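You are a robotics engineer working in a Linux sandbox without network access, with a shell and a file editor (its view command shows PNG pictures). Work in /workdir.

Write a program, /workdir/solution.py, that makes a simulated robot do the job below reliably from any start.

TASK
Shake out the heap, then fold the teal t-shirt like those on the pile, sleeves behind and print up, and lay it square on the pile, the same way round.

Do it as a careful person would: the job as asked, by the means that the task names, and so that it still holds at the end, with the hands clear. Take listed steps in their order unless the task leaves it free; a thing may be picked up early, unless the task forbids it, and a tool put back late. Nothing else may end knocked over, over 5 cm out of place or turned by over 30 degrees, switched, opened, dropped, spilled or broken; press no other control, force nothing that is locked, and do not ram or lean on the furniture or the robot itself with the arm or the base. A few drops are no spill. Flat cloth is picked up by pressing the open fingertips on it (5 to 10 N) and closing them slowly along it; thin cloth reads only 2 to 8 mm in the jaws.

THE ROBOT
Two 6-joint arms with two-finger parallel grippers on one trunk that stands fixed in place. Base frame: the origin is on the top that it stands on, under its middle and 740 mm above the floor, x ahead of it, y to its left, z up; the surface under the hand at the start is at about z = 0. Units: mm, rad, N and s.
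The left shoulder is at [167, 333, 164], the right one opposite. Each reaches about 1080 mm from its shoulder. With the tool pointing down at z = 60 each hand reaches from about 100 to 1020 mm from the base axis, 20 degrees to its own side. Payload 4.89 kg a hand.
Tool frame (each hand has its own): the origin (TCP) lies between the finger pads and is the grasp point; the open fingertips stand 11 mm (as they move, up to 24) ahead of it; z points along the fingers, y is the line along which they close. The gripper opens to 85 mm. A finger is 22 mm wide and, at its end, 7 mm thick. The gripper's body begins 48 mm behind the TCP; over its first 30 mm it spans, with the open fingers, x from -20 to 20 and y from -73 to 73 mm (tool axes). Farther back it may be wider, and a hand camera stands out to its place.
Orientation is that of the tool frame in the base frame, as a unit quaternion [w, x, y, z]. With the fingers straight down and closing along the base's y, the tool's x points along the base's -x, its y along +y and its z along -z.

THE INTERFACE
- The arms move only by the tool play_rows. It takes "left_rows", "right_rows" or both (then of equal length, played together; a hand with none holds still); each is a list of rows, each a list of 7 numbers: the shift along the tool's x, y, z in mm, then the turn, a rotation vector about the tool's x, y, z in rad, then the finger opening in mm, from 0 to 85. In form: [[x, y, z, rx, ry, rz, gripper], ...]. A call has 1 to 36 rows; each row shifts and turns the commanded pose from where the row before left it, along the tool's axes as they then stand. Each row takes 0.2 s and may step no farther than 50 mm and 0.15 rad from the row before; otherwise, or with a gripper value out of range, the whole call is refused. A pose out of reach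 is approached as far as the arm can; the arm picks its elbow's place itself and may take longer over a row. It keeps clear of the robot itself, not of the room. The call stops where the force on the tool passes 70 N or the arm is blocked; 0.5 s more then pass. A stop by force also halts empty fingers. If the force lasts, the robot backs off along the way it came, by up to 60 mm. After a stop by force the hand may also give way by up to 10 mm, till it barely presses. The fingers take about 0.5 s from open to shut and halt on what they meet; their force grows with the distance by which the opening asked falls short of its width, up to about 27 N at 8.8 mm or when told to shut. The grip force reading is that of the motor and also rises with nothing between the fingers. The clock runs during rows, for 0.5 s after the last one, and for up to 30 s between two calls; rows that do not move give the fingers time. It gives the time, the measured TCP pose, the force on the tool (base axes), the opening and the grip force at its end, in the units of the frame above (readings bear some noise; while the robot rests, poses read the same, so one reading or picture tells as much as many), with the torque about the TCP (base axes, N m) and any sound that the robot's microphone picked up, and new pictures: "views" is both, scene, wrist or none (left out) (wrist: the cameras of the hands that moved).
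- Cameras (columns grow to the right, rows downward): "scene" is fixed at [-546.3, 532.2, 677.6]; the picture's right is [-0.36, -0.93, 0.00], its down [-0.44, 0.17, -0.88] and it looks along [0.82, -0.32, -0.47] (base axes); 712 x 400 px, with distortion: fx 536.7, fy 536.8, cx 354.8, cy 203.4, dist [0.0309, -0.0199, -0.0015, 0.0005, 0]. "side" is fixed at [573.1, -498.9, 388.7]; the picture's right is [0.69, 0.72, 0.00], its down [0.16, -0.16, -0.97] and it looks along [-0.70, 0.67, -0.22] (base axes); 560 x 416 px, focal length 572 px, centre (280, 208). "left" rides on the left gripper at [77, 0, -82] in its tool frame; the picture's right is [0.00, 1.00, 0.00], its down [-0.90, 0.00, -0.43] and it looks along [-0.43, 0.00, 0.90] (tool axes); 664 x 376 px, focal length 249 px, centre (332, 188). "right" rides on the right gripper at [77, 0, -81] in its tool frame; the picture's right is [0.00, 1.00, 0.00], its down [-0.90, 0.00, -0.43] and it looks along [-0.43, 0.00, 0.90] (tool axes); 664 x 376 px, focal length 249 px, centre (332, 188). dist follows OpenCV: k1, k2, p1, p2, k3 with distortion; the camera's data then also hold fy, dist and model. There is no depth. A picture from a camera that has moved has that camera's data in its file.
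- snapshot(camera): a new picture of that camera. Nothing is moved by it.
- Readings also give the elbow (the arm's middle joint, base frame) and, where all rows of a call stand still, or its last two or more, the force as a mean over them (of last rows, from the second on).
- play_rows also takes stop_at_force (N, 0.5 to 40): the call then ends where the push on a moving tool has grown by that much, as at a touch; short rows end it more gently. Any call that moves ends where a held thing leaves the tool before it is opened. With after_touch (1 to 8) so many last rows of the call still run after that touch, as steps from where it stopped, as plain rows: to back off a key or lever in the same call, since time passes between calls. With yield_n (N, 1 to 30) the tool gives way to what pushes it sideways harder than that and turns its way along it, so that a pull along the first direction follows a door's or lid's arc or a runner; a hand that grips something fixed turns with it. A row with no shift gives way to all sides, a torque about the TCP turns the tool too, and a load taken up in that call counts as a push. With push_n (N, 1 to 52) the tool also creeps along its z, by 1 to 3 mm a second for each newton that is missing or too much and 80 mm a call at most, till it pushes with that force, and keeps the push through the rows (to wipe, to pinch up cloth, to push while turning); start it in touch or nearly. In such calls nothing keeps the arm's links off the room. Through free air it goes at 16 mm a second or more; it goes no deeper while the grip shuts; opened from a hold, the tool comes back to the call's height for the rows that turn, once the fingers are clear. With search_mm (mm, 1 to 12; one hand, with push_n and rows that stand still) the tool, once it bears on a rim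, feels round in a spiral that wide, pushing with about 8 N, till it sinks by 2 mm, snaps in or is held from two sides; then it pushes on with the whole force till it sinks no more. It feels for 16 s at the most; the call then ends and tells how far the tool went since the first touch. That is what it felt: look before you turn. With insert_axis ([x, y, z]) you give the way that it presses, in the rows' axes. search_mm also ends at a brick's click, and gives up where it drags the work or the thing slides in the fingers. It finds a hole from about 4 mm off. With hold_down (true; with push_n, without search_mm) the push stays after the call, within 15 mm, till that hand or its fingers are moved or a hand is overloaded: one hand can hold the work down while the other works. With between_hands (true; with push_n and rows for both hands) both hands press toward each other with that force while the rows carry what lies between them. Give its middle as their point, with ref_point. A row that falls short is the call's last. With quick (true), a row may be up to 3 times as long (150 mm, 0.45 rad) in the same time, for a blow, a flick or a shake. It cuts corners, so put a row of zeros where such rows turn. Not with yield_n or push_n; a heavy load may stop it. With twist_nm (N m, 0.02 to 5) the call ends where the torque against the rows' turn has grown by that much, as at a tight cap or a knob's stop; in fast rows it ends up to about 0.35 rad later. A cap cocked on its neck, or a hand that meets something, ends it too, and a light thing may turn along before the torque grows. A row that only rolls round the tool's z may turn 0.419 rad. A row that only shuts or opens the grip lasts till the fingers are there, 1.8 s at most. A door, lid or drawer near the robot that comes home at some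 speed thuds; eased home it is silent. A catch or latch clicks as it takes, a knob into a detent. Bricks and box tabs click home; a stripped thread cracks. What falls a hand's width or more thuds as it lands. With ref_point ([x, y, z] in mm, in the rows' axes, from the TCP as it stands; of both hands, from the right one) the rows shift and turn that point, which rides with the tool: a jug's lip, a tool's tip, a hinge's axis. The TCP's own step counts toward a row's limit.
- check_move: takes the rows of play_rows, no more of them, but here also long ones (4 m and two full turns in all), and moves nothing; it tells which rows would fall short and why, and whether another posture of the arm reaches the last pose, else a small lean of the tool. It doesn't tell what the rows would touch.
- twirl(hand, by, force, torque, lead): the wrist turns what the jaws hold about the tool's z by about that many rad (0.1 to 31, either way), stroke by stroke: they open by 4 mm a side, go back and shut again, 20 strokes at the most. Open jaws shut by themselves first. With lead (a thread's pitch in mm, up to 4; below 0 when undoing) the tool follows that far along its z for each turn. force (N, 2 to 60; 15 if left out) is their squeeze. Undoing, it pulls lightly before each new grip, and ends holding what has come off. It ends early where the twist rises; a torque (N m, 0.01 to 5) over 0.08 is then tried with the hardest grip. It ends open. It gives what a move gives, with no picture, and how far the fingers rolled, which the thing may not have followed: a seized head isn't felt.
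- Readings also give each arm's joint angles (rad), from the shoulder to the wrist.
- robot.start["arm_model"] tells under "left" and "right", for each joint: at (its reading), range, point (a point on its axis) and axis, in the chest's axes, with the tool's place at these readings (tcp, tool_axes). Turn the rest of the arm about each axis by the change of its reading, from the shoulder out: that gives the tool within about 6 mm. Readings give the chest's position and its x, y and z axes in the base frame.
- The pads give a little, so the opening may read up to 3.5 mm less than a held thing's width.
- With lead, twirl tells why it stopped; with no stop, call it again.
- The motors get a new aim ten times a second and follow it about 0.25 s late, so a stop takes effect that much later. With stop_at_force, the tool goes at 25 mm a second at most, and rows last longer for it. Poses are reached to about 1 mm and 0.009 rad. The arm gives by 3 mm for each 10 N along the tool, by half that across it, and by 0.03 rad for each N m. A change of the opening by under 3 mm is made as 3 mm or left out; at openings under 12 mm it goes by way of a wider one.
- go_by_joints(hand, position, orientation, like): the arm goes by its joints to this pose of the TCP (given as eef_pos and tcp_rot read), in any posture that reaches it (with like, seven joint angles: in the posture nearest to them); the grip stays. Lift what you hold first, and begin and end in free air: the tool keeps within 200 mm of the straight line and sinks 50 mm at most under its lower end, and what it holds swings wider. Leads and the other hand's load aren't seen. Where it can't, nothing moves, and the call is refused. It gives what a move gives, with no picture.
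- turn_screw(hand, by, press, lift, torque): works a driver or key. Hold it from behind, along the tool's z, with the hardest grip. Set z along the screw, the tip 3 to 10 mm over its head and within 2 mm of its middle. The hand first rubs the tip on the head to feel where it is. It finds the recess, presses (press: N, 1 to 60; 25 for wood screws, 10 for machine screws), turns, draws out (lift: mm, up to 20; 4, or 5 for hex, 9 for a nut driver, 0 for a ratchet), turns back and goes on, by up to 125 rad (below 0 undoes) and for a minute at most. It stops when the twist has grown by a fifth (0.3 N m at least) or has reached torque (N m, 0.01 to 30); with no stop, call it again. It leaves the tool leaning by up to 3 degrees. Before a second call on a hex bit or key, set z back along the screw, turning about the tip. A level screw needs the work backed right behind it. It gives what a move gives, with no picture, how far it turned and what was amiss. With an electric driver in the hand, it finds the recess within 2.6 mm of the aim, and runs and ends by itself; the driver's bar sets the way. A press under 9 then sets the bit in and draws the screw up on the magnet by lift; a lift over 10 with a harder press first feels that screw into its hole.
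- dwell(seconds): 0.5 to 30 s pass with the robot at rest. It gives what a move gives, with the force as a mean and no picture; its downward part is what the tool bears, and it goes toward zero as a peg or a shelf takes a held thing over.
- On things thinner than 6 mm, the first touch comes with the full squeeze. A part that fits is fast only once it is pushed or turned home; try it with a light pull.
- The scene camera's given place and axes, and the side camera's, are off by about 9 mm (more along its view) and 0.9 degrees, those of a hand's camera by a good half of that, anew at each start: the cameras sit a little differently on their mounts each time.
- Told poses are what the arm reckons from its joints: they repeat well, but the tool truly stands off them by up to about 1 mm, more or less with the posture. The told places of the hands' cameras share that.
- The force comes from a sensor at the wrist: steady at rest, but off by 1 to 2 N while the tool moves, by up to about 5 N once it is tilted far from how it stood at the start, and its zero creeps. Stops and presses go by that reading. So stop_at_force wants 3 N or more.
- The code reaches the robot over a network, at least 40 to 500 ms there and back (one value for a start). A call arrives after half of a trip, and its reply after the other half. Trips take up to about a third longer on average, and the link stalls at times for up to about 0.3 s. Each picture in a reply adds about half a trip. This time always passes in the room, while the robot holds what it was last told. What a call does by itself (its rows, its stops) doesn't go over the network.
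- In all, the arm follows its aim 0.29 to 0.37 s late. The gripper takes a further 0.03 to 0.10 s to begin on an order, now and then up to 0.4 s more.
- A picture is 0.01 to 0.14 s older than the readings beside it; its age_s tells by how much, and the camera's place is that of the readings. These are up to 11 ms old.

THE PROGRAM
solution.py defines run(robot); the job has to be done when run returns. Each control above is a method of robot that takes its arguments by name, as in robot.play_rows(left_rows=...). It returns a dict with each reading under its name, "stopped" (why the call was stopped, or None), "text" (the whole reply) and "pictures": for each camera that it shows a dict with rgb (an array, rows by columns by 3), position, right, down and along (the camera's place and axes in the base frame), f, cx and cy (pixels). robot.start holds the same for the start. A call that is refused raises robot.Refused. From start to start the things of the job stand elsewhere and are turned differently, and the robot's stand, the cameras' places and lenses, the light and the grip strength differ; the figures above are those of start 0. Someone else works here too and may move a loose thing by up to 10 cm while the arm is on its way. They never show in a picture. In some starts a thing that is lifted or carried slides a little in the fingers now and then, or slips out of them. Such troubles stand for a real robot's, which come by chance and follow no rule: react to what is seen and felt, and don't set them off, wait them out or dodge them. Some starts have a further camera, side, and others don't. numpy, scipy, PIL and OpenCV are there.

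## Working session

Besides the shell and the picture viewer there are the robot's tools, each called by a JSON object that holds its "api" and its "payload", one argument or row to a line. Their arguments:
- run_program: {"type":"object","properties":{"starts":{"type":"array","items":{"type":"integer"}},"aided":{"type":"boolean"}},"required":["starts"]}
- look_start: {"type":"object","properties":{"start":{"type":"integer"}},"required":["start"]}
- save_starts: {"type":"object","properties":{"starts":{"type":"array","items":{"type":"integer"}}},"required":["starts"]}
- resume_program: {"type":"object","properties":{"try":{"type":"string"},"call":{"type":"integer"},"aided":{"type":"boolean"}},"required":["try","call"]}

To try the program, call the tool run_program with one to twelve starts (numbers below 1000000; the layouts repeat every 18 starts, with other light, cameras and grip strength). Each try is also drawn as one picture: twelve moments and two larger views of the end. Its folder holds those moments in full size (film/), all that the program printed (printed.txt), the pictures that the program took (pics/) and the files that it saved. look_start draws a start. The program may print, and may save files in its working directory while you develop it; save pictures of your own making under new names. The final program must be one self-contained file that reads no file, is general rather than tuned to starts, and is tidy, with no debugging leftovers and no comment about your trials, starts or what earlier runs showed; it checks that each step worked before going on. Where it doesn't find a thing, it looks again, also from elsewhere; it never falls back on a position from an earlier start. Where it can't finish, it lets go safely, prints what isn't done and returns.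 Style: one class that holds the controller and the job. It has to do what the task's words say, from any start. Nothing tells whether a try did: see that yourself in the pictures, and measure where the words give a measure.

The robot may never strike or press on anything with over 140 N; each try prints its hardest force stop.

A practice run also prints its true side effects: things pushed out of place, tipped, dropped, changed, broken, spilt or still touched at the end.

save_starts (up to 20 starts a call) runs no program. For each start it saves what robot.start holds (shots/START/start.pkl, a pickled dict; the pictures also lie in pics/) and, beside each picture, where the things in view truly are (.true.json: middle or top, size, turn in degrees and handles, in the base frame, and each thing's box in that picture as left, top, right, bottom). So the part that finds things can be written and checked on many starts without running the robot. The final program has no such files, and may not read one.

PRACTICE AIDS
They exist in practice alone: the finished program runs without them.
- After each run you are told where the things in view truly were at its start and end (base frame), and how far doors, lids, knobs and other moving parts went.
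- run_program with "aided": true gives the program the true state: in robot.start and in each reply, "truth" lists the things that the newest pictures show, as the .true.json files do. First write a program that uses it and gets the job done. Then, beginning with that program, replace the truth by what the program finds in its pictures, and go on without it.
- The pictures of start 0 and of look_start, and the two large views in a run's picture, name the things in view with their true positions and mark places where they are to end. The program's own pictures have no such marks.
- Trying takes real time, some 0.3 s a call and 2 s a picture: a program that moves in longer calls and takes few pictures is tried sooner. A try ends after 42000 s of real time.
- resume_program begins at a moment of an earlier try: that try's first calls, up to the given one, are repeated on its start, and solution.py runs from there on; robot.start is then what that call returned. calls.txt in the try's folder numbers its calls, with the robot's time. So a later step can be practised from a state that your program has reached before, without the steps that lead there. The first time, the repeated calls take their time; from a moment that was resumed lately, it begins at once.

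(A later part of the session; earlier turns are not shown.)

```bash
cd /workdir && cat dev/a_arm.py
```

```text
"""Shakes out a heaped t-shirt, folds it and lays it on the pile of folded ones.

A hand's pose is [x, y, z, yaw, lean x, lean y, opening]: the place of the shut fingertips (mm), the turn
about the vertical and the way the fingers point off straight down (degrees), and the finger opening (mm).
Pictures are spread over a grid on the table, on which all things are found.
"""
import itertools
from contextlib import suppress
from functools import partial
from types import SimpleNamespace

import cv2
import numpy as np
from scipy.optimize import least_squares
from scipy.spatial.transform import Rotation

HANDS = ("left", "right")
SIDE = {"left": 1.0, "right": -1.0}
X, Y, Z, YAW, LEAN_X, LEAN_Y, GRIP = range(7)
LEAN, TURNS = slice(LEAN_X, GRIP), slice(YAW, GRIP)
TIP = 24.0
BERTH = np.array([-5] * 13 + [0] * 10 + [42] * 7 + [0] * 3)
CELL = 2.0
GRID_X, GRID_Y = np.meshgrid(np.arange(0, 860, CELL), np.arange(-640, 780, CELL), indexing="ij")
# Half of the flat shirt's outline: distance down from the top of the neck, and sideways from the middle (mm).
OUTLINE = np.array([(16, 0), (11, 35), (0, 55), (43, 153), (116, 274), (208, 222), (199, 178), (270, 177), (484, 173), (484, 0)], float)
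NAPE, NECK, SHOULDER, CUFF, ARMPIT, WAIST, HEM, HEM_MIDDLE = 0, 2, 3, 4, 6, 7, 8, 9
LENGTH, WIDTH, LAYER = OUTLINE[HEM, 0], 2 * OUTLINE[HEM, 1], 1.3
CUFF_SPAN = 512.0


def unit(v):
    v = np.asarray(v, float)
    return v / max(np.linalg.norm(v), 1e-9)


def across(v):
    return np.array([-v[1], v[0]])


def heading(degrees):
    return np.array([np.cos(np.radians(degrees)), np.sin(np.radians(degrees))])


def bearing(v):
    return np.degrees(np.arctan2(v[1], v[0]))


def wrap(angle, near=0.0, period=360.0):
    return (angle - near + period / 2) % period - period / 2 + near


def apart(a, b):
    return np.linalg.norm(np.asarray(a)[..., :2] - np.asarray(b)[..., :2], axis=-1)


class Trouble(Exception):
    """A step did not come out as planned."""


# An outline that makes no sense shows as one of the last two.
MISHAPS = (Trouble, ValueError, IndexError)


class ShirtFolder:
    def __init__(self, robot):
        self.robot = robot
        self.state = robot.start
        self.base = {h: np.array(robot.start["arm_model"][h]["point"][0][:2], float) for h in HANDS}
        self.grip = {h: min(85.0, self.width(h)) for h in HANDS}
        self.random = np.random.default_rng(0)
        self.mount = {h: np.zeros(6) for h in HANDS}
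        self.wall, self.shelf = 700.0, 690.0
        self.clutter = np.zeros(GRID_X.shape, bool)
        self.free = np.full(GRID_X.shape, 999.0)
        self.clutter_top = 62.0
        self.pile = None
        self.middle = 60.0
        self.site = None
        self.held = []
        self.history = []
        self.span = 0.0

    # ------------------------------------------------------------------ the arms' model

    @staticmethod
    def rotations(poses):
        poses = np.atleast_2d(poses)
        zero = np.zeros(len(poses))
        lean = Rotation.from_rotvec(np.radians(np.column_stack([poses[:, LEAN_Y], -poses[:, LEAN_X], zero])))
        spin = Rotation.from_rotvec(np.radians(np.column_stack([zero, zero, poses[:, YAW]])))
        return (lean * spin).as_matrix() @ np.diag([-1.0, 1.0, -1.0])

    @staticmethod
    def retreat(opening):
        """How far the open fingertips stand behind the shut ones."""
        return 57.0 * (1 - np.sqrt(1 - (max(opening / 2 - 5, 0) / 57.0) ** 2))

    def width(self, hand):
        return self.state[hand + "_grip_width"]

    def force(self, hand):
        return np.array(self.state[hand + "_ft_force"], float)

    def pose(self, hand):
        w, x, y, z = self.state[hand + "_tcp_rot"]
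        rot = Rotation.from_quat([x, y, z, w]).as_matrix()
        tip = np.array(self.state[hand + "_eef_pos"], float) + TIP * rot[:, 2]
        lean = unit(rot[:2, 2]) * np.degrees(np.arccos(np.clip(-rot[2, 2], -1, 1)))
        upright = Rotation.from_rotvec(np.radians([-lean[1], lean[0], 0])).as_matrix() @ rot
        joints = np.degrees(self.state[hand + "_joint angles"])
        yaw = wrap(bearing(-upright[:2, 0]), SIDE[hand] * (joints[-1] - joints[0]))
        return np.array([*tip, yaw, *lean, self.grip[hand]])

    def poses(self):
        return {h: self.pose(h) for h in HANDS}

    def skeleton(self, hand, poses):
        """Spheres that wrap the arm at these poses, and how far each pose is from a limit or a thing (mm)."""
        poses = np.atleast_2d(poses)
        side, up = SIDE[hand], np.array([0.0, 0.0, 1.0])
        tx, ty, tz = np.moveaxis(self.rotations(poses), 2, 0)
        tip = poses[:, :3]
        wrist = tip - (242 + TIP) * tz
        foot = np.array([*self.base[hand], 164.0])
        offset = wrist - foot
        rho = np.hypot(offset[:, 0], offset[:, 1])
        pan = np.arctan2(offset[:, 1], offset[:, 0]) + side * np.arcsin(np.minimum(134 / rho, 1))
        out = np.column_stack([np.cos(pan), np.sin(pan), 0 * pan])
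        inward = side * np.cross(out, up)
        link = side * np.cross(inward, tz)
        link /= np.linalg.norm(link, axis=1, keepdims=True)
        knuckle = wrist - 100 * link
        r, h = ((knuckle - foot) * out).sum(1), knuckle[:, 2] - foot[2]
        span = np.hypot(r, h)
        rise = np.arctan2(r, h) - np.arccos(np.clip((425 ** 2 + span ** 2 - 392 ** 2) / (850 * span), -1, 1))
        elbow = foot + 425 * (np.sin(rise)[:, None] * out + np.cos(rise)[:, None] * up)
        cuff, shoulder = knuckle - 127 * inward, foot + 138 * inward
        roll = wrap(np.degrees(np.arctan2((link * ty).sum(1), -(link * tx).sum(1))), np.degrees(pan) - poses[:, YAW])
        half = poses[:, GRIP, None] / 2
        tool = [(tip - 9 * tz + k * (half + 3) * ty, 13) for k in (-1, 1)]
        tool += [(tip - 55 * tz + k * (20 + 0.8 * half) * ty, 21) for k in (-1, 1)]
        tool += [(tip - 80 * tz + k * (16 + 0.7 * half) * ty, 30) for k in (-1, 1)]
        tool += [(tip - 112 * tz + 84 * tx, 34), (tip - 135 * tz + 50 * tx, 22)]
        tool += [(tip - d * tz, 44) for d in (135, 180, 225, 275)] + [(wrist - 50 * link, 44)]
        fore = [(knuckle - 10 * link, 46), (knuckle - 65 * inward, 44), (cuff, 48)]
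        fore += [(cuff + (elbow - cuff) * t, 42 + 14 * t) for t in (0.17, 0.34, 0.5, 0.67, 0.84, 1.0)]
        upper = [(elbow + 70 * inward, 60), (elbow + 145 * inward, 62)]
        upper += [(shoulder + (elbow - foot) * t, 48) for t in (0.17, 0.34, 0.5, 0.67, 0.84)]
        upper += [(shoulder + 10 * inward, 64), (foot + 70 * inward, 62), (foot + 0 * out, 64), (foot - 110 * up + 0 * out, 76)]
        parts = tool + fore + upper
        centres = np.stack([c for c, _ in parts], 1)
        radii = np.array([r for _, r in parts], float)
        n, m = len(tool), len(tool) + len(fore)
        own = np.minimum(self.gap(centres[:, :n + 1], radii[:n + 1], centres[:, m + 2:], (radii + 0.5 * BERTH)[m + 2:]),
                         self.gap(centres[:, :n - 1], radii[:n - 1], centres[:, n + 3:m], radii[n + 3:m]))
        own = np.minimum(own, self.gap(centres[:, 6:8], radii[6:8], centres[:, n + 2:n + 3], radii[n + 2:n + 3]))
        post = np.array([[[-0.08 * z, 0.0, z] for z in range(40, 960, 70)]])
        things = np.hypot(self.lookup(self.free, centres[:, :n]).clip(0), np.maximum(centres[:, :n, 2] - self.clutter_top, 0))
        margins = [own - 12, 808 - span, span - 165, rho - 175, 3 * (168 - np.abs(roll)),
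                   self.gap(centres[:, :m + 2], radii[:m + 2], post, np.full(post.shape[1], 50.0)) - 10,
                   (things - radii[:n]).min(1), (centres[:, 2:m, 2] - radii[2:m]).min(1),
                   self.wall - 8 - (centres[..., 0] + radii).max(1),
                   self.shelf - 8 - (centres[..., 1] + radii).max(1)]
        return centres, radii + BERTH, np.min(margins, 0)

    @staticmethod
    def gap(a, ra, b, rb):
        distance = np.linalg.norm(a[..., :, None, :] - b[..., None, :, :], axis=-1)
        return (distance - ra[:, None] - rb).min((-1, -2))

    def room(self, poses):
        """The room (mm) of the left arm, of the right arm and between the two, at each pair of poses."""
        (a, ra, ma), (b, rb, mb) = (self.skeleton(h, poses[h]) for h in HANDS)
        return np.array(np.broadcast_arrays(ma, mb, self.gap(a, ra, b, rb) - 15))

    def clearance(self, tracks):
        """The least room that the arms have along these waypoints, a tight first one left aside."""
        room = self.room(self.sample(tracks, 28.0, 10.0))
        return (room[:, 1:] - np.minimum(room[:, :1], 0)).min()

    def ease(self, tracks, others=None, wanted=11.0):
        """These waypoints with the hands turned and leant just as far as it takes to give the arms room."""
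        tracks = {h: np.array(t, float) for h, t in tracks.items()}
        still = {h: (others or self.poses())[h] for h in HANDS if h not in tracks}
        scale = np.array([22.0, 11.0, 11.0])
        best = np.zeros((len(tracks), 3))
        for i in range(len(next(iter(tracks.values())))):
            before = best
            off_base = np.array([[0, *unit(self.base[h] - t[i, :2]) * max(270 - apart(t[i], self.base[h]), 0) / 60] for h, t in tracks.items()])
            for spread in (0.0, 1.6, 1.1, 0.7, 0.45, 0.3, 0.18):
                tries = best + spread * self.random.normal(size=(70 if spread else 3, *best.shape))
                tries[:3] = best, 0.5 * best, off_base
                poses = {h: t[i] + np.pad(tries[:, k] * scale, ((0, 0), (3, 1))) for k, (h, t) in enumerate(tracks.items())}
                lack = np.maximum(wanted - self.room({**still, **poses}), 0)
                cost = (lack ** 2).sum(0) / 5 + (tries ** 2 + 0.6 * (tries - before) ** 2).sum((1, 2))
                best = tries[cost.argmin()]
                if cost.min() < 1.5:
                    break
            for k, track in enumerate(tracks.values()):
                track[i, TURNS] += best[k] * scale
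        return {h: list(t) for h, t in tracks.items()}

    # ------------------------------------------------------------------ motion

    def complete(self, tracks, start=None):
        """Both hands' waypoints from where they stand; a hand with none, or with fewer, holds still."""
        count = max(len(t) for t in tracks.values())
        full = {}
        for hand, pose in (start or self.poses()).items():
            track = [pose, *tracks.get(hand, [])]
            full[hand] = np.array(track + track[-1:] * (count + 1 - len(track)), float)
        return full

    @staticmethod
    def sample(tracks, step, turn):
        change = np.array([np.diff(t, axis=0) for t in tracks.values()])
        spin, tilt = np.abs(change[..., YAW]), np.linalg.norm(change[..., LEAN], axis=2)
        swing = np.sqrt(spin ** 2 + tilt ** 2 + 0.8 * spin * tilt)
        length = np.linalg.norm(change[..., :3], axis=2) + TIP * np.radians(tilt + 0.6 * spin)
        counts = np.ceil(np.maximum(length / step, swing / turn).max(0) - 1e-6).clip(1).astype(int)
        times = np.concatenate([[0]] + [i + np.arange(1, n + 1) / n for i, n in enumerate(counts)])
        return {h: np.column_stack([np.interp(times, np.arange(len(t)), c) for c in t.T]) for h, t in tracks.items()}

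    def rows(self, tracks, step, turn):
        rows = {}
        for hand, poses in self.sample(tracks, step, turn).items():
            rot = self.rotations(poses)
            tcp = poses[:, :3] - TIP * rot[:, :, 2]
            shift = np.einsum("nji,nj->ni", rot[:-1], np.diff(tcp, axis=0))
            twist = Rotation.from_matrix(rot[:-1].transpose(0, 2, 1) @ rot[1:]).as_rotvec()
            rows[hand + "_rows"] = np.column_stack([shift, twist, poses[1:, GRIP].clip(0, 85)]).tolist()
        return rows

    def permitted(self, tracks):
        """Whether the robot itself finds these waypoints in reach."""
        full = self.complete(tracks)
        for step in (80, 120, 200, 400):
            rows = self.rows(full, step, step / 4)
            if len(rows["left_rows"]) <= 36:
                break
        try:
            reply = self.robot.check_move(**{k: v[:36] for k, v in rows.items()})
        except self.robot.Refused:
            return True
        return not any("fall short" in key for key in reply)

    def play(self, tracks, step=110.0, turn=20.0, views="none", check=True, **options):
        """Moves the hands through their waypoints, `step` mm and `turn` degrees a row at most."""
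        full = self.complete(tracks)
        if check and self.clearance(full) < -8:
            raise Trouble("no clear way for the arms")
        if step > 48 or turn > 8:
            options["quick"] = True
        rows = self.rows({h: full[h] for h in tracks}, step, turn)
        count = len(next(iter(rows.values())))
        for first in range(0, count, 36):
            part = {k: v[first:first + 36] for k, v in rows.items()}
            self.send(**part, views=views if first + 36 >= count else "none", **options)
            if self.state["stopped"]:
                break
        if self.state["stopped"] and "stop_at_force" not in options:
            raise Trouble(self.state["stopped"])
        if not options.keys() & {"stop_at_force", "push_n"}:
            if any(np.linalg.norm(self.pose(h)[:3] - full[h][-1, :3]) > 25 for h in tracks):
                raise Trouble("a hand fell short")

    def send(self, **call):
        try:
            self.state = self.robot.play_rows(**call)
        except self.robot.Refused as refusal:
            raise Trouble(f"a move was refused: {refusal}") from None
        self.grip.update({h: call[h + "_rows"][-1][-1] for h in HANDS if h + "_rows" in call})

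    @staticmethod
    def vary(pose, shift=(), z=None, grip=None):
        pose = np.array(pose, float)
        pose[:len(shift)] += shift
        if z is not None:
            pose[Z] = z
        if grip is not None:
            pose[GRIP] = grip
        return pose

    def rest(self, hand):
        return np.array([420, 40 + 400 * SIDE[hand], 380, 0, 0, 0, 85.0])

    def route(self, goals, height=150.0, patience=0):
        """A clear way to these poses that crosses the table no lower than `height`, or None."""
        now = self.poses()
        lift = {h: self.vary(now[h], z=max(now[h][Z], 60)) for h in goals}
        rise = {h: self.vary(now[h], z=max(now[h][Z], height)) for h in goals}
        over = {h: self.vary(goals[h], z=max(goals[h][Z], height)) for h in goals}
        home = {h: np.array([450, 30 + 300 * SIDE[h], 300, -20 * SIDE[h], 0, 0, now[h][GRIP]]) for h in goals}

        def detour(start):
            noise = [60, 60, 60, 25, 12, 12, 0] * self.random.normal(size=(len(goals), 7))
            via = {h: start[h] + (home[h] - start[h]) * self.random.random() + n for h, n in zip(goals, noise)}
            return {h: self.vary(pose, z=max(pose[Z], height)) for h, pose in via.items()}

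        def ways():
            for stops in ([rise, over], [rise, home, over], [lift, over], [lift, home, over]):
                for order in [(None,) * 2] + list(itertools.product(goals, repeat=2)):
                    way = [stops[0]]
                    for start, end, first in zip(stops, stops[1:], order):
                        way += [{h: end[h] if first in (None, h) else start[h] for h in goals}, end]
                    yield way + [goals]
            for _ in range(patience):
                yield [lift, detour(rise), detour(over), over, goals]

        refusals = 0
        for way in ways():
            way = [b for a, b in zip([now] + way, way) if any(np.abs(a[h] - b[h]).max() > 0.5 for h in goals)] or [goals]
            tracks = {h: [stop[h] for stop in way] for h in goals}
            if self.clearance(self.complete(tracks)) >= -3:
                if self.permitted(tracks):
                    return tracks
                refusals += 1
                if refusals > 3 + patience / 20:
                    break
        return None

    def travel(self, goals, views="none"):
        """Takes the hands to these poses and lets them come to rest there."""
        for tries_left in (1, 0):
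            way = self.route(goals, 150 if tries_left else 260, patience=600)
            try:
                if way is None:
                    raise Trouble("no clear way for the arms")
                return self.play({h: track + track[-1:] * 2 for h, track in way.items()}, step=130, turn=24, views=views)
            except Trouble:
                if not tries_left:
                    raise

    # ------------------------------------------------------------------ grasping

    @staticmethod
    def corner_spot(corner, depth=16.0, opening=38.0, floor=0.0):
        """A place to gather a corner: the jaws close across it."""
        return SimpleNamespace(point=corner.point - depth * corner.outward, outward=corner.outward, opening=opening, layers=0, floor=floor)

    @staticmethod
    def edge_spot(edge, outward, layers, depth, beyond=7.0, floor=0.0):
        """A place to take all layers of an edge: one finger pins them `depth` inside it, the other sweeps them in."""
        return SimpleNamespace(point=edge - depth * outward, outward=outward, opening=depth + beyond, layers=layers, floor=floor)

    def closing(self, spot, grasp, opening):
        """The pose at this opening on the way to a grasp, with the fingertips touching."""
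        pose = self.vary(grasp, grip=opening)
        sideways = np.radians(np.linalg.norm(grasp[LEAN]))
        pose[Z] = spot.floor + 10 * np.sin(sideways) - self.retreat(opening) * np.cos(sideways)
        if spot.layers:
            gap = max(opening, 2.4 * LAYER * spot.layers - 3)
            tilt = np.arcsin(max(LAYER * spot.layers - 1.5, 0) / (gap + 7))
            pose[:2] += gap / 2 * np.cos(tilt) * spot.outward
            pose[Z] += LAYER * spot.layers - gap / 2 * np.sin(tilt)
            pose[LEAN] -= np.degrees(tilt) * spot.outward
        return pose

    def grasp_options(self, hand, spot):
        """Postures in which this hand can pinch at the spot, the spheres round the arm in each, and their cost."""
        poses, cost = [], []
        pan = bearing(spot.point - self.base[hand]) + 15 * SIDE[hand]
        swings, leans = ((0, 12, -12), (0, 6, -6, 13, -13, 22, -22)) if spot.layers else ((0, 22, -22), (0, 12, -12, 24, -24, 36, -36))
        for flip, swing, lean in itertools.product((0, 180), swings, leans):
            yaw = wrap(bearing(spot.outward) + 90 * bool(spot.layers) + flip + swing, pan)
            poses.append([*(spot.point + 8 * np.sign(lean) * heading(yaw)), 0, yaw, *(lean * heading(yaw)), 0])
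            cost.append((abs(lean) + abs(swing) * 1.2) * (2 if spot.layers else 1) + abs(yaw - pan) / 12)
        starts = np.array([self.closing(spot, np.array(pose), spot.opening) for pose in poses])
        centres, radii, margin = self.skeleton(hand, starts)
        keep = (margin > 0) & (self.skeleton(hand, starts + [0, 0, 60, 0, 0, 0, 0])[2] > 0)
        return np.array(poses)[keep], centres[keep], radii, (np.array(cost) - np.minimum(margin, 24) / 3)[keep]

    def plan_grasp(self, spots, sequel):
        """Picks hands and postures for pinching at the spots so that the moves after it are possible too.

        sequel(shut, spot_of) gives those moves' waypoints from the poses of the shut hands, or None.
        """
        choices = []
        for order in itertools.permutations(HANDS, len(spots)):
            options = [self.grasp_options(h, spot) for h, spot in zip(order, spots)]
            if any(len(option[0]) == 0 for option in options):
                continue
            reach = sum(apart(spot.point, self.base[h]) for h, spot in zip(order, spots)) / 15
            if len(order) == 1:
                choices += [(cost + reach, order, [pose]) for pose, cost in zip(options[0][0], options[0][3])]
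                continue
            (pa, a, ra, ca), (pb, b, rb, cb) = options
            room = self.gap(a[:, None], ra, b[None], rb) - 12
            choices += [(ca[i] + cb[j] + reach - min(room[i, j], 30) / 3, order, [pa[i], pb[j]]) for i, j in np.argwhere(room > 0)]
        tried = []
        cramped = any(self.lookup(self.free, spot.point) < 45 and spot.floor < 30 for spot in spots)
        rise = self.clutter_top + 18 if cramped else 22
        for _, order, poses in sorted(choices, key=lambda choice: choice[0]):
            yaws = np.array([pose[YAW] for pose in poses])
            if sum(order == o and np.abs(yaws - y).max() < 90 for o, y in tried) >= 2:
                continue
            tried.append((order, yaws))
            grasps, spot_of = dict(zip(order, poses)), dict(zip(order, spots))
            after = sequel({h: self.closing(spot_of[h], grasps[h], 0) for h in order}, spot_of)
            hover = {h: self.vary(self.closing(spot_of[h], grasps[h], spot_of[h].opening), (0, 0, rise)) if h in grasps
                     else self.rest(h) for h in HANDS}
            after = after and self.ease(after, hover)
            way = after and self.clearance(self.complete(after, hover)) > -3 and self.route(hover, patience=40)
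            if way and self.permitted({h: way[h] + after.get(h, []) for h in HANDS}):
                return SimpleNamespace(grasps=grasps, spot_of=spot_of, way=way, tracks=after)
        return None

    def pinch(self, plan, press=7.0):
        """Sets the open fingertips down on the planned spots and closes them along the cloth."""
        self.play(plan.way, step=130, turn=24)
        strokes = {h: np.array([self.closing(spot, plan.grasps[h], spot.opening * part) for part in (1, 1, 0.8, 0.6, 0.4, 0.2, 0, 0)])
                   for h, spot in plan.spot_of.items()}
        high = list(strokes)
        for _ in range(2):
            self.play({h: [self.vary(strokes[h][0], (0, 0, -1))] for h in high}, step=5.5, turn=8, check=False, stop_at_force=6)
            high = [h for h in strokes if self.pose(h)[Z] > strokes[h][0, Z] + 3 and self.force(h)[Z] < 2]
            if not high:
                break
        for hand, stroke in strokes.items():
            above = self.pose(hand)[Z] - stroke[0, Z]
            if above > 22:
                raise Trouble("something lies under the fingers")
            stroke[:, Z] += above
            stroke[::2, :2] += 1.3 * heading(stroke[0, YAW])
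        self.play({h: list(stroke) for h, stroke in strokes.items()}, step=40, turn=8, check=False, push_n=press)
        self.check_hold(strokes)

    def check_hold(self, hands):
        if min(self.width(h) for h in hands) < 0.8:
            raise Trouble("the fingers hold no cloth")

    def release(self, wipes, gap=26.0):
        """Opens the fingers, draws each hand off along its wipe, which smooths the pinched bit, and lifts it."""
        tracks = {}
        for hand, wipe in wipes.items():
            now = self.vary(self.pose(hand), grip=self.width(hand) + gap)
            rise = gap / 2 * abs(np.radians(now[LEAN]) @ across(heading(now[YAW])))
            tracks[hand] = [self.vary(now, (*wipe * part, rise + z)) for part, z in ((0.3, 0), (0.6, 1), (0.8, 3), (1, 12), (1, 45))]
        if self.clearance(self.complete(tracks)) < -3:
            tracks = self.ease(tracks)
        self.play(tracks, step=45, turn=8, check=False)

    def trail(self, hand, yaw):
        """Waypoints that raise what one hand holds and draw it out across the middle of the table."""
        side = SIDE[hand]
        return [[430, self.middle - 130 * side, 570, yaw, 20, -20 * side, 0], [470, self.middle - 230 * side, 540, yaw, 20, -25 * side, 0],
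                [520, self.middle + 150 * side, 70, yaw, 0, 0, 0], [530, self.middle + 200 * side, 22, yaw, 0, 0, 0]]

    def set_down(self):
        """Brings cloth that hangs from the hands down onto the middle of the table."""
        now = self.poses()
        holding = [h for h in HANDS if self.grip[h] < 10 and self.width(h) > 0.8 and now[h][Z] > 140]
        choices = [{h: [self.vary(now[h], z=110)] for h in holding}] * bool(holding)
        if len(holding) == 1:
            choices.insert(0, {h: self.trail(h, now[h][YAW]) if h in holding else [self.rest(h)] * 4 for h in HANDS})
        for tracks in map(self.ease, choices):
            if self.clearance(self.complete(tracks)) > -5 and self.permitted(tracks):
                return self.play(tracks, step=70)

    def let_go(self):
        """Lowers whatever is held, opens the hands and lifts them clear."""
        with suppress(Trouble):
            self.set_down()
        shut = {h: [self.vary(pose, (0, 0, 4 * i), grip=40) for i in (1, 2, 3)] for h, pose in self.poses().items() if pose[GRIP] < 10}
        if shut:
            with suppress(Trouble):
                self.play(shut, step=40, turn=8, check=False)
        with suppress(Trouble):
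            back = {h: self.rotations(pose)[0, :, Z] * min(pose[Z] - 160, 0) for h, pose in self.poses().items()}
            self.play(self.ease({h: [self.vary(self.pose(h), back[h])] for h in HANDS}), step=45, turn=8, check=False)
```

```bash
cd /workdir && cat dev/b_see.py
```

```text
    # ------------------------------------------------------------------ cameras

    def picture(self, hand):
        """The hand camera's newest picture, with its place corrected for the way it sits on its mount."""
        raw = self.state["pictures"][hand]
        axes = np.column_stack([raw["right"], raw["down"], raw["along"]])
        return SimpleNamespace(hand=hand, rgb=raw["rgb"], f=raw["f"], centre=np.array([raw["cx"], raw["cy"]]),
                               place=np.array(raw["position"], float) + axes @ self.mount[hand][:3],
                               axes=axes @ Rotation.from_rotvec(self.mount[hand][3:]).as_matrix())

    def photograph(self, goals):
        """Moves the open hands to these poses, or as near as there is room, and takes their pictures."""
        goals = self.ease({h: [[*goals[h], 85.0] if h in goals else self.rest(h)] for h in HANDS})
        self.travel({h: goals[h][0] for h in HANDS}, views="wrist")
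        for hand in HANDS:
            if hand not in self.state["pictures"]:
                self.state["pictures"][hand] = self.robot.snapshot(camera=hand)["pictures"][hand]
        return {h: self.picture(h) for h in HANDS}

    @staticmethod
    def past_fingers(u, v):
        """Whether these directions of a hand camera pass its open fingers."""
        return (v < 0.12) | ((np.abs(u) < 0.26) & (v < 0.6)) | (v < 0.12 + 0.6 * (np.abs(u) - 0.64))

    def features(self, picture):
        grey = cv2.cvtColor(picture.rgb, cv2.COLOR_RGB2GRAY).astype(np.float32)
        grey = (255 * np.sqrt(grey / np.percentile(grey, 97)).clip(0, 1)).astype(np.uint8)
        points, marks = cv2.SIFT_create(0, 4, 0.012, 12, 1.4, True).detectAndCompute(grey, None)
        uv = (np.array([p.pt for p in points]) + 0.5 - picture.centre) / picture.f
        keep = self.past_fingers(uv[:, 0], uv[:, 1] + 0.03)
        rays = np.column_stack([uv, np.ones(len(uv))])[keep]
        return SimpleNamespace(rays=rays / np.linalg.norm(rays, axis=1, keepdims=True),
                               marks=np.sqrt(marks / marks.sum(1, keepdims=True))[keep],
                               sizes=np.array([p.size for p in points])[keep])

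    @staticmethod
    def meeting(a, ray_a, b, ray_b):
        """By what angle two rays miss each other, how far along each they come closest, and their angle's sine."""
        normal = np.cross(ray_a, ray_b)
        sine = np.maximum(np.linalg.norm(normal, axis=-1), 1e-6)
        far_a, far_b = ((np.cross(b - a, ray) * normal).sum(-1) / sine ** 2 for ray in (ray_b, ray_a))
        return ((b - a) * normal).sum(-1) / sine / np.maximum(np.hypot(far_a, far_b), 1), far_a, far_b, sine

    def calibrate(self, pictures):
        """Finds how the hand cameras sit on their mounts, from the marks that several pictures share."""
        found, matches = [self.features(p) for p in pictures], []
        for i, j in itertools.combinations(range(len(pictures)), 2):
            a, b = found[i], found[j]
            ray_a, ray_b = (a.rays @ pictures[i].axes.T)[:, None], (b.rays @ pictures[j].axes.T)[None]
            miss, far_a, far_b, sine = self.meeting(pictures[i].place, ray_a, pictures[j].place, ray_b)
            point = pictures[i].place + far_a[..., None] * ray_a
            likely = (np.abs(miss) < 0.04) & (np.minimum(far_a, far_b) > 100) & (np.maximum(far_a, far_b) < 1100)
            likely &= (sine > 0.15) & (point[..., Z] > -40) & ((point[..., Z] < 170) | (point[..., Y] > self.shelf))
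            likely &= np.minimum(*(apart(point, self.base[h]) for h in HANDS)) > 130
            likely &= np.abs(np.log(np.abs(a.sizes[:, None] * far_a / (b.sizes * far_b + 1e-9)) + 1e-9)) < 0.43
            unlike = np.where(likely, np.sqrt(np.maximum(2 - 2 * a.marks @ b.marks.T, 0)), 2)
            best, two = unlike.argmin(1), np.partition(unlike, 1, axis=1)
            sure = (unlike.argmin(0)[best] == np.arange(len(best))) & (two[:, 0] < np.minimum(0.42, 0.8 * two[:, 1]))
            matches += [(i, j, *a.rays[p], *b.rays[best[p]], np.hypot(a.sizes[p], b.sizes[best[p]])) for p in np.flatnonzero(sure)]
        if len(matches) < 60:
            return
        matches = np.array(matches)
        i, j = matches[:, :2].T.astype(int)
        places, axes = np.array([p.place for p in pictures]), np.array([p.axes for p in pictures])
        owner, usual = [HANDS.index(p.hand) for p in pictures], np.array([4.5] * 3 + [0.008] * 3)

        def misses(guess):
            mount = (guess.reshape(2, 6) * usual)[owner]
            turned = axes @ Rotation.from_rotvec(mount[:, 3:]).as_matrix()
            moved = places + np.einsum("nij,nj->ni", axes, mount[:, :3])
            miss = self.meeting(moved[i], np.einsum("nij,nj->ni", turned[i], matches[:, 2:5]),
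                                moved[j], np.einsum("nij,nj->ni", turned[j], matches[:, 5:8]))[0]
            return miss / np.hypot(0.0012, 0.00018 * matches[:, 8])

        guess = np.zeros(12)
        for tolerance in np.geomspace(18, 2, 12):
            weights = 1 / (1 + (misses(guess) / tolerance) ** 2)
            guess = least_squares(lambda g: np.r_[misses(g) * weights, g], guess, max_nfev=5).x
        self.mount = dict(zip(HANDS, guess.reshape(2, 6) * usual))
        for picture in pictures:
            picture.place = picture.place + picture.axes @ self.mount[picture.hand][:3]
            picture.axes = picture.axes @ Rotation.from_rotvec(self.mount[picture.hand][3:]).as_matrix()

    def plan_view(self, picture, z):
        """The picture spread over the grid at height z, white-balanced on the table, and where it is valid."""
        local = (np.stack([GRID_X, GRID_Y, np.full_like(GRID_X, z)], -1) - picture.place) @ picture.axes
        uv = local[..., :2] / np.maximum(local[..., 2:], 1.0)
        pixel = (picture.centre + picture.f * uv - 0.5).astype(np.float32)
        valid = (pixel > 0).all(-1) & (pixel < np.array(picture.rgb.shape[1::-1]) - 1).all(-1)
        valid &= self.past_fingers(uv[..., 0], uv[..., 1])
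        view = cv2.remap(cv2.GaussianBlur(picture.rgb.astype(np.float32), (0, 0), 0.6), pixel, None, cv2.INTER_LINEAR)
        sample = view[valid & (GRID_X > 100) & (GRID_X < 720) & (np.abs(GRID_Y) < 470)][::7]
        grey = sample[np.ptp(sample, axis=1) < 0.3 * sample.max(1)]
        return view / np.maximum(np.median(grey if len(grey) > 200 else sample, axis=0), 1), valid

    @staticmethod
    def colours(view):
        """How teal and how warm (the print's orange and yellow) each cell is, from 0 to 1."""
        r, g, b = np.moveaxis(view, -1, 0)
        teal = np.clip((g - r) / (g + r + 0.06) / 0.27, 0, 1) * (b < 1.16 * g + 0.02)
        warm = np.clip(((r - b) / (r + b + 0.06) - 0.1) / 0.3, 0, 1) * (r > 0.55)
        return teal, warm

    def merge(self, pictures, z=2.0, skip_pile=False):
        """What these pictures together show at height z: cloth, the print's warm colours, and the colour of each cell."""
        total, layers = 0, 0
        for picture in pictures:
            view, valid = self.plan_view(picture, z)
            if skip_pile:
                rim = self.box(self.pile, 14)
                shade = picture.place[:2] + (rim - picture.place[:2]) * (picture.place[Z] - z) / (picture.place[Z] - self.pile.top)
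                valid &= ~self.filled(np.vstack([rim, shade]))
            teal, warm = self.colours(view)
            weight = valid / (apart(np.stack([GRID_X, GRID_Y], -1), picture.place) ** 2 + 250.0 ** 2) ** 2 * 1e11
            total, layers = total + weight, layers + np.dstack([np.maximum(teal, warm), warm, view]) * weight[..., None]
        mean = layers / np.maximum(total, 1e-9)[..., None]
        table = (GRID_X > 20) & (GRID_X < self.wall) & (GRID_Y < 590) & (GRID_Y > -580)
        return SimpleNamespace(cloth=(mean[..., 0] > 0.55) & table, warm=(mean[..., 1] > 0.4) & table, seen=total > 0, colour=mean[..., 2:])

    # ------------------------------------------------------------------ shapes on the grid

    @staticmethod
    def index(points):
        return np.round((np.asarray(points)[..., :2] - [GRID_X[0, 0], GRID_Y[0, 0]]) / CELL).astype(int)

    def lookup(self, grid, points):
        index = self.index(points).clip(0, np.array(grid.shape) - 1)
        return grid[index[..., 0], index[..., 1]]

    def filled(self, points):
        hull = cv2.convexHull(self.index(points)[:, ::-1].astype(np.int32))
        return cv2.fillConvexPoly(np.zeros(GRID_X.shape, np.uint8), hull, 1) > 0

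    @staticmethod
    def box(shape, margin=0.0):
        return np.array([shape.centre + i * (shape.length / 2 + margin) * shape.axis + j * (shape.width / 2 + margin) * across(shape.axis)
                         for i, j in ((1, 1), (1, -1), (-1, -1), (-1, 1))])

    @staticmethod
    def blobs(mask, least=4000.0):
        mask = cv2.morphologyEx(mask.astype(np.uint8), cv2.MORPH_OPEN, cv2.getStructuringElement(cv2.MORPH_CROSS, (3, 3)))
        mask = cv2.morphologyEx(mask, cv2.MORPH_CLOSE, np.ones((3, 3), np.uint8))
        contours = cv2.findContours(mask, cv2.RETR_EXTERNAL, cv2.CHAIN_APPROX_NONE)[0]
        found = [cv2.drawContours(np.zeros_like(mask), [c], 0, 1, -1) > 0 for c in contours if cv2.contourArea(c) * CELL ** 2 > least]
        return sorted(found, key=lambda blob: -blob.sum())

    @staticmethod
    def cells(mask):
        return np.column_stack([GRID_X[mask], GRID_Y[mask]])

    @staticmethod
    def distance(mask):
        """How far each cell is from the mask (mm)."""
        return CELL * np.minimum(cv2.distanceTransform((~mask).astype(np.uint8), cv2.DIST_L2, 5), 999)

    @staticmethod
    def outline(mask):
        contours = cv2.findContours(mask.astype(np.uint8), cv2.RETR_EXTERNAL, cv2.CHAIN_APPROX_NONE)[0]
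        return max(contours, key=len)[:, 0, ::-1] * CELL + [GRID_X[0, 0], GRID_Y[0, 0]]

    def corners(self, mask, radius=36.0):
        """The outline's jutting points, each with its outward direction and the share of cloth round it."""
        rim, inside = self.outline(mask), self.cells(mask)
        disc = cv2.getStructuringElement(cv2.MORPH_ELLIPSE, (2 * int(radius / CELL) + 1,) * 2).astype(np.float32)
        share = self.lookup(cv2.filter2D(mask.astype(np.float32), -1, disc / disc.sum()), rim)
        found = []
        for i in np.argsort(share):
            if share[i] < 0.44 and all(apart(rim[i], corner.point) > 45 for corner in found):
                outward = unit(rim[i] - inside[apart(inside, rim[i]) < 45].mean(0))
                found.append(SimpleNamespace(point=rim[i], outward=outward, share=share[i]))
        return found

    def rectangle(self, mask, towards):
        """The rectangle that the mask fills, with its axis as near to `towards` as it goes."""
        points = self.cells(mask)
        angle = wrap(cv2.minAreaRect(points.astype(np.float32))[2], bearing(towards), 90)
        axis = heading(angle)
        (back, front), (right, left) = (np.percentile(points @ way, (1.5, 98.5)) for way in (axis, across(axis)))
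        length, width = (front - back) / 0.97, (left - right) / 0.97
        return SimpleNamespace(centre=axis * (back + front) / 2 + across(axis) * (left + right) / 2, axis=axis,
                               length=length, width=width, fill=len(points) * CELL ** 2 / (length * width))

    # ------------------------------------------------------------------ the workplace

    def survey(self):
        """Looks over the table from several sides: sets the cameras right and finds the wall, the pile and other things."""
        stations = [((380, 280, 490, 0, -20, 0), (380, -150, 490, 0, -20, 0)),
                    ((330, 330, 330, -80, 0, 0), (430, -60, 300, -100, 0, 0)),
                    ((480, 200, 400, -165, 10, 0), (480, -220, 330, -150, 0, 0)),
                    ((430, 160, 260, -100, 0, 15), (360, -280, 400, 60, 0, 0)),
                    ((400, 200, 330, 80, 0, 0), (520, -130, 300, 165, 0, 0)),
                    ((450, 300, 490, 0, -9, 0), (450, -200, 490, 0, -9, 0))]
        views = [self.photograph(dict(zip(HANDS, station))) for station in stations]
        self.calibrate([picture for view in views for picture in view.values()])
        self.wall = self.find_wall(views[-1].values())
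        self.measure_clutter(self.find_clutter(views[-1]["left"]))
        self.find_pile([views[0], views[-1]])
        self.choose_site()

    def find_wall(self, pictures):
        """Where the table ends ahead: the nearest line across it at which the colour changes."""
        changes = []
        for picture in pictures:
            view, valid = self.plan_view(picture, 0.0)
            strip = np.abs(GRID_Y[0] - picture.place[Y]) < 140
            shade = np.median(np.log(view[:, strip] + 0.02), axis=1)
            step = np.abs(shade[6:] - shade[:-6]).sum(1) + 4 * np.abs((shade[6:] - shade[:-6]) @ [1, 0, -1])
            changes.append(step * valid[3:-3, strip].all(1))
        change = np.min(changes, 0) * (GRID_X[3:-3, 0] > 640)
        return GRID_X[3 + np.argmax(change > 0.6 * change.max()), 0] if change.max() > 0.12 else 730.0

    def find_clutter(self, picture):
        """The part of the table that is taken: from the first sharp edge on its left side outward."""
        view, valid = self.plan_view(picture, 55.0)
        shade = cv2.GaussianBlur(np.log(view.mean(-1) + 0.05).astype(np.float32), (0, 0), 1.3)
        slope = np.hypot(*np.gradient(shade))
        cloth = self.distance(np.maximum(*self.colours(view)) > 0.7) < 30
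        edges = (slope > 0.035) & (self.distance(~valid) > 8) & ~cloth & (GRID_Y > 150) & (GRID_X < self.wall - 70)
        _, labels, stats, _ = cv2.connectedComponentsWithStats(edges.astype(np.uint8))
        edges &= stats[:, 2:4].max(1)[labels] * CELL > 50
        taken = np.maximum.accumulate(edges | (GRID_Y > 600), axis=1)
        nearest = np.argmax(valid.any(1)) + 12
        taken[:nearest] |= taken[nearest]
        return cv2.morphologyEx(taken.astype(np.uint8), cv2.MORPH_CLOSE, np.ones((61, 1), np.uint8)) > 0

    def measure_clutter(self, rough):
        """Measures what stands on the table's left side from right above its edge."""
        edge = GRID_Y[rough & (GRID_X > 250)].min()
        picture = self.photograph({"left": (440, min(edge + 30, 500), 490, 0, -9, 0)})["left"]
        self.clutter = self.find_clutter(picture) | (self.distance(~rough) > 25)

    def find_pile(self, views):
        """Finds the squarest printed block of cloth in these pairs of pictures, and measures it from above."""
        best, choice = 0.0, None
        for view in views:
            plan = self.merge([view["right"]], 60.0)
            for blob in self.blobs(plan.cloth, 25000):
                score = self.rectangle(blob, (1, 0)).fill + 0.2 * ((plan.warm & blob).sum() > 250)
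                if score > best + 0.03:
                    best, choice = score, self.cells(blob).mean(0)
        if choice is None or not self.measure_pile(choice):
            raise Trouble("the pile can't be made out")

    def view_block(self, near):
        """The printed block of cloth near this place, measured from above, or None if no print shows there."""
        pictures = self.photograph({"right": (near[X] + 115, near[Y], 420, 0, -18, 0),
                                    "left": (near[X] + 115, near[Y] + 330, 420, 0, -18, -14)})
        close, rays = self.distance(self.filled(np.array([near]))) < 250, []
        for picture in pictures.values():
            plan = self.merge([picture], 60.0)
            blob = max(self.blobs(plan.cloth & close) or [close], key=lambda b: (b & (self.distance(~close) > 150)).sum())
            if (plan.warm & blob).sum() < 150:
                return None
            rays += [picture.place, unit(np.array([*self.cells(plan.warm & blob).mean(0), 60.0]) - picture.place)]
        mark = rays[0] + self.meeting(*rays)[1] * rays[1]
        plan = self.merge([pictures["right"]], mark[Z] - 8)
        blob = min(self.blobs(plan.cloth) or [close], key=lambda b: self.lookup(self.distance(b), mark))
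        block = self.rectangle(blob, self.cells(blob).mean(0) - mark[:2])
        block.top, block.mark, block.cells, block.printed = mark[Z], mark[:2], self.cells(blob), (plan.warm & blob).sum()
        return block

    def measure_pile(self, near):
        """Measures the pile from above; returns whether it showed as a clean block with nothing new on top."""
        for _ in range(3):
            pile = self.view_block(near)
            if pile and apart(pile.centre, near) < 45:
                was = self.pile or pile
                if pile.fill > 0.85 and max(pile.top - was.top, pile.length - was.length, pile.width - was.width) < 10:
                    self.pile, self.clutter_top = pile, max(pile.top, 60.0)
                    return True
            near = pile.centre if pile else near + self.random.normal(0, 30, 2)
        return False

    def follow_things(self, pictures):
        """Measures the pile and the other things anew if the pictures show that they have been moved."""
        rough, plan = self.find_clutter(pictures["left"]), self.merge([pictures["right"]], self.pile.top)
        moved = (rough & (self.free > 25) & (GRID_X > 250)).sum() * CELL ** 2 > 2000
        if moved:
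            self.measure_clutter(rough)
        if self.lookup(plan.seen & (self.distance(plan.cloth) > 6), self.box(self.pile, -16)).any():
            moved |= self.measure_pile(self.pile.centre)
        if moved:
            self.choose_site()

    def choose_site(self):
        """Picks where the shirt is to be folded: lengthwise, clear of the other things and within both hands' reach."""
        taken = self.clutter | self.filled(self.box(self.pile, 8))
        self.free = self.distance(taken) - 5
        room = self.distance(taken) - self.distance(~taken)
        x, y, angle = (a.ravel() for a in np.meshgrid(np.arange(130, 270, 8), np.arange(-60, 300, 4), np.arange(-32, 33, 2)))
        down = heading(angle).T

        def place(u, v):
            return np.column_stack([x, y]) + u * down + v * across(down.T).T

        def lack(need, have):
            return np.maximum(need - have, 0) ** 2

        cost = 0.6 * np.abs(angle) + lack(230, x) / 300
        for hand, other in (HANDS, HANDS[::-1]):
            side = SIDE[hand]
            rim = [*self.pattern([(side, NECK, HEM)])[0], complex(LENGTH + 40, side * WIDTH / 2)]
            nearest = np.min([self.lookup(room, place(point.real, point.imag)) for point in rim], 0)
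            cuff, hem = place(130, 266 * side), place(460, side * WIDTH / 2)
            lane = np.min([self.lookup(room, place(u, 262 * side)) for u in range(130, 260, 12)], 0)
            cost += lack(20, nearest) / 2 + lack(55, nearest) / 150 + np.minimum(lack(42, lane) / 25, 40)
            cost += sum(np.minimum(lack(48, self.lookup(room, spot)) / 20, 15) for spot in (cuff, hem))
            cost += lack(35, self.wall - place(LENGTH + 32, 262 * side)[:, X]) / 15
            cost += lack(apart(hem, self.base[other]), 890) / 100 + lack(270, apart(cuff, self.base[hand])) / 100
        best = cost.argmin()
        self.site = SimpleNamespace(top=place(0, 0)[best], down=down[best])
        first, last = self.index((300, self.pile.centre[Y])), self.index((600, 0))
        self.middle = self.pile.centre[Y] + CELL * np.argmax(room[first[X]:last[X], first[Y]:].min(0))
```

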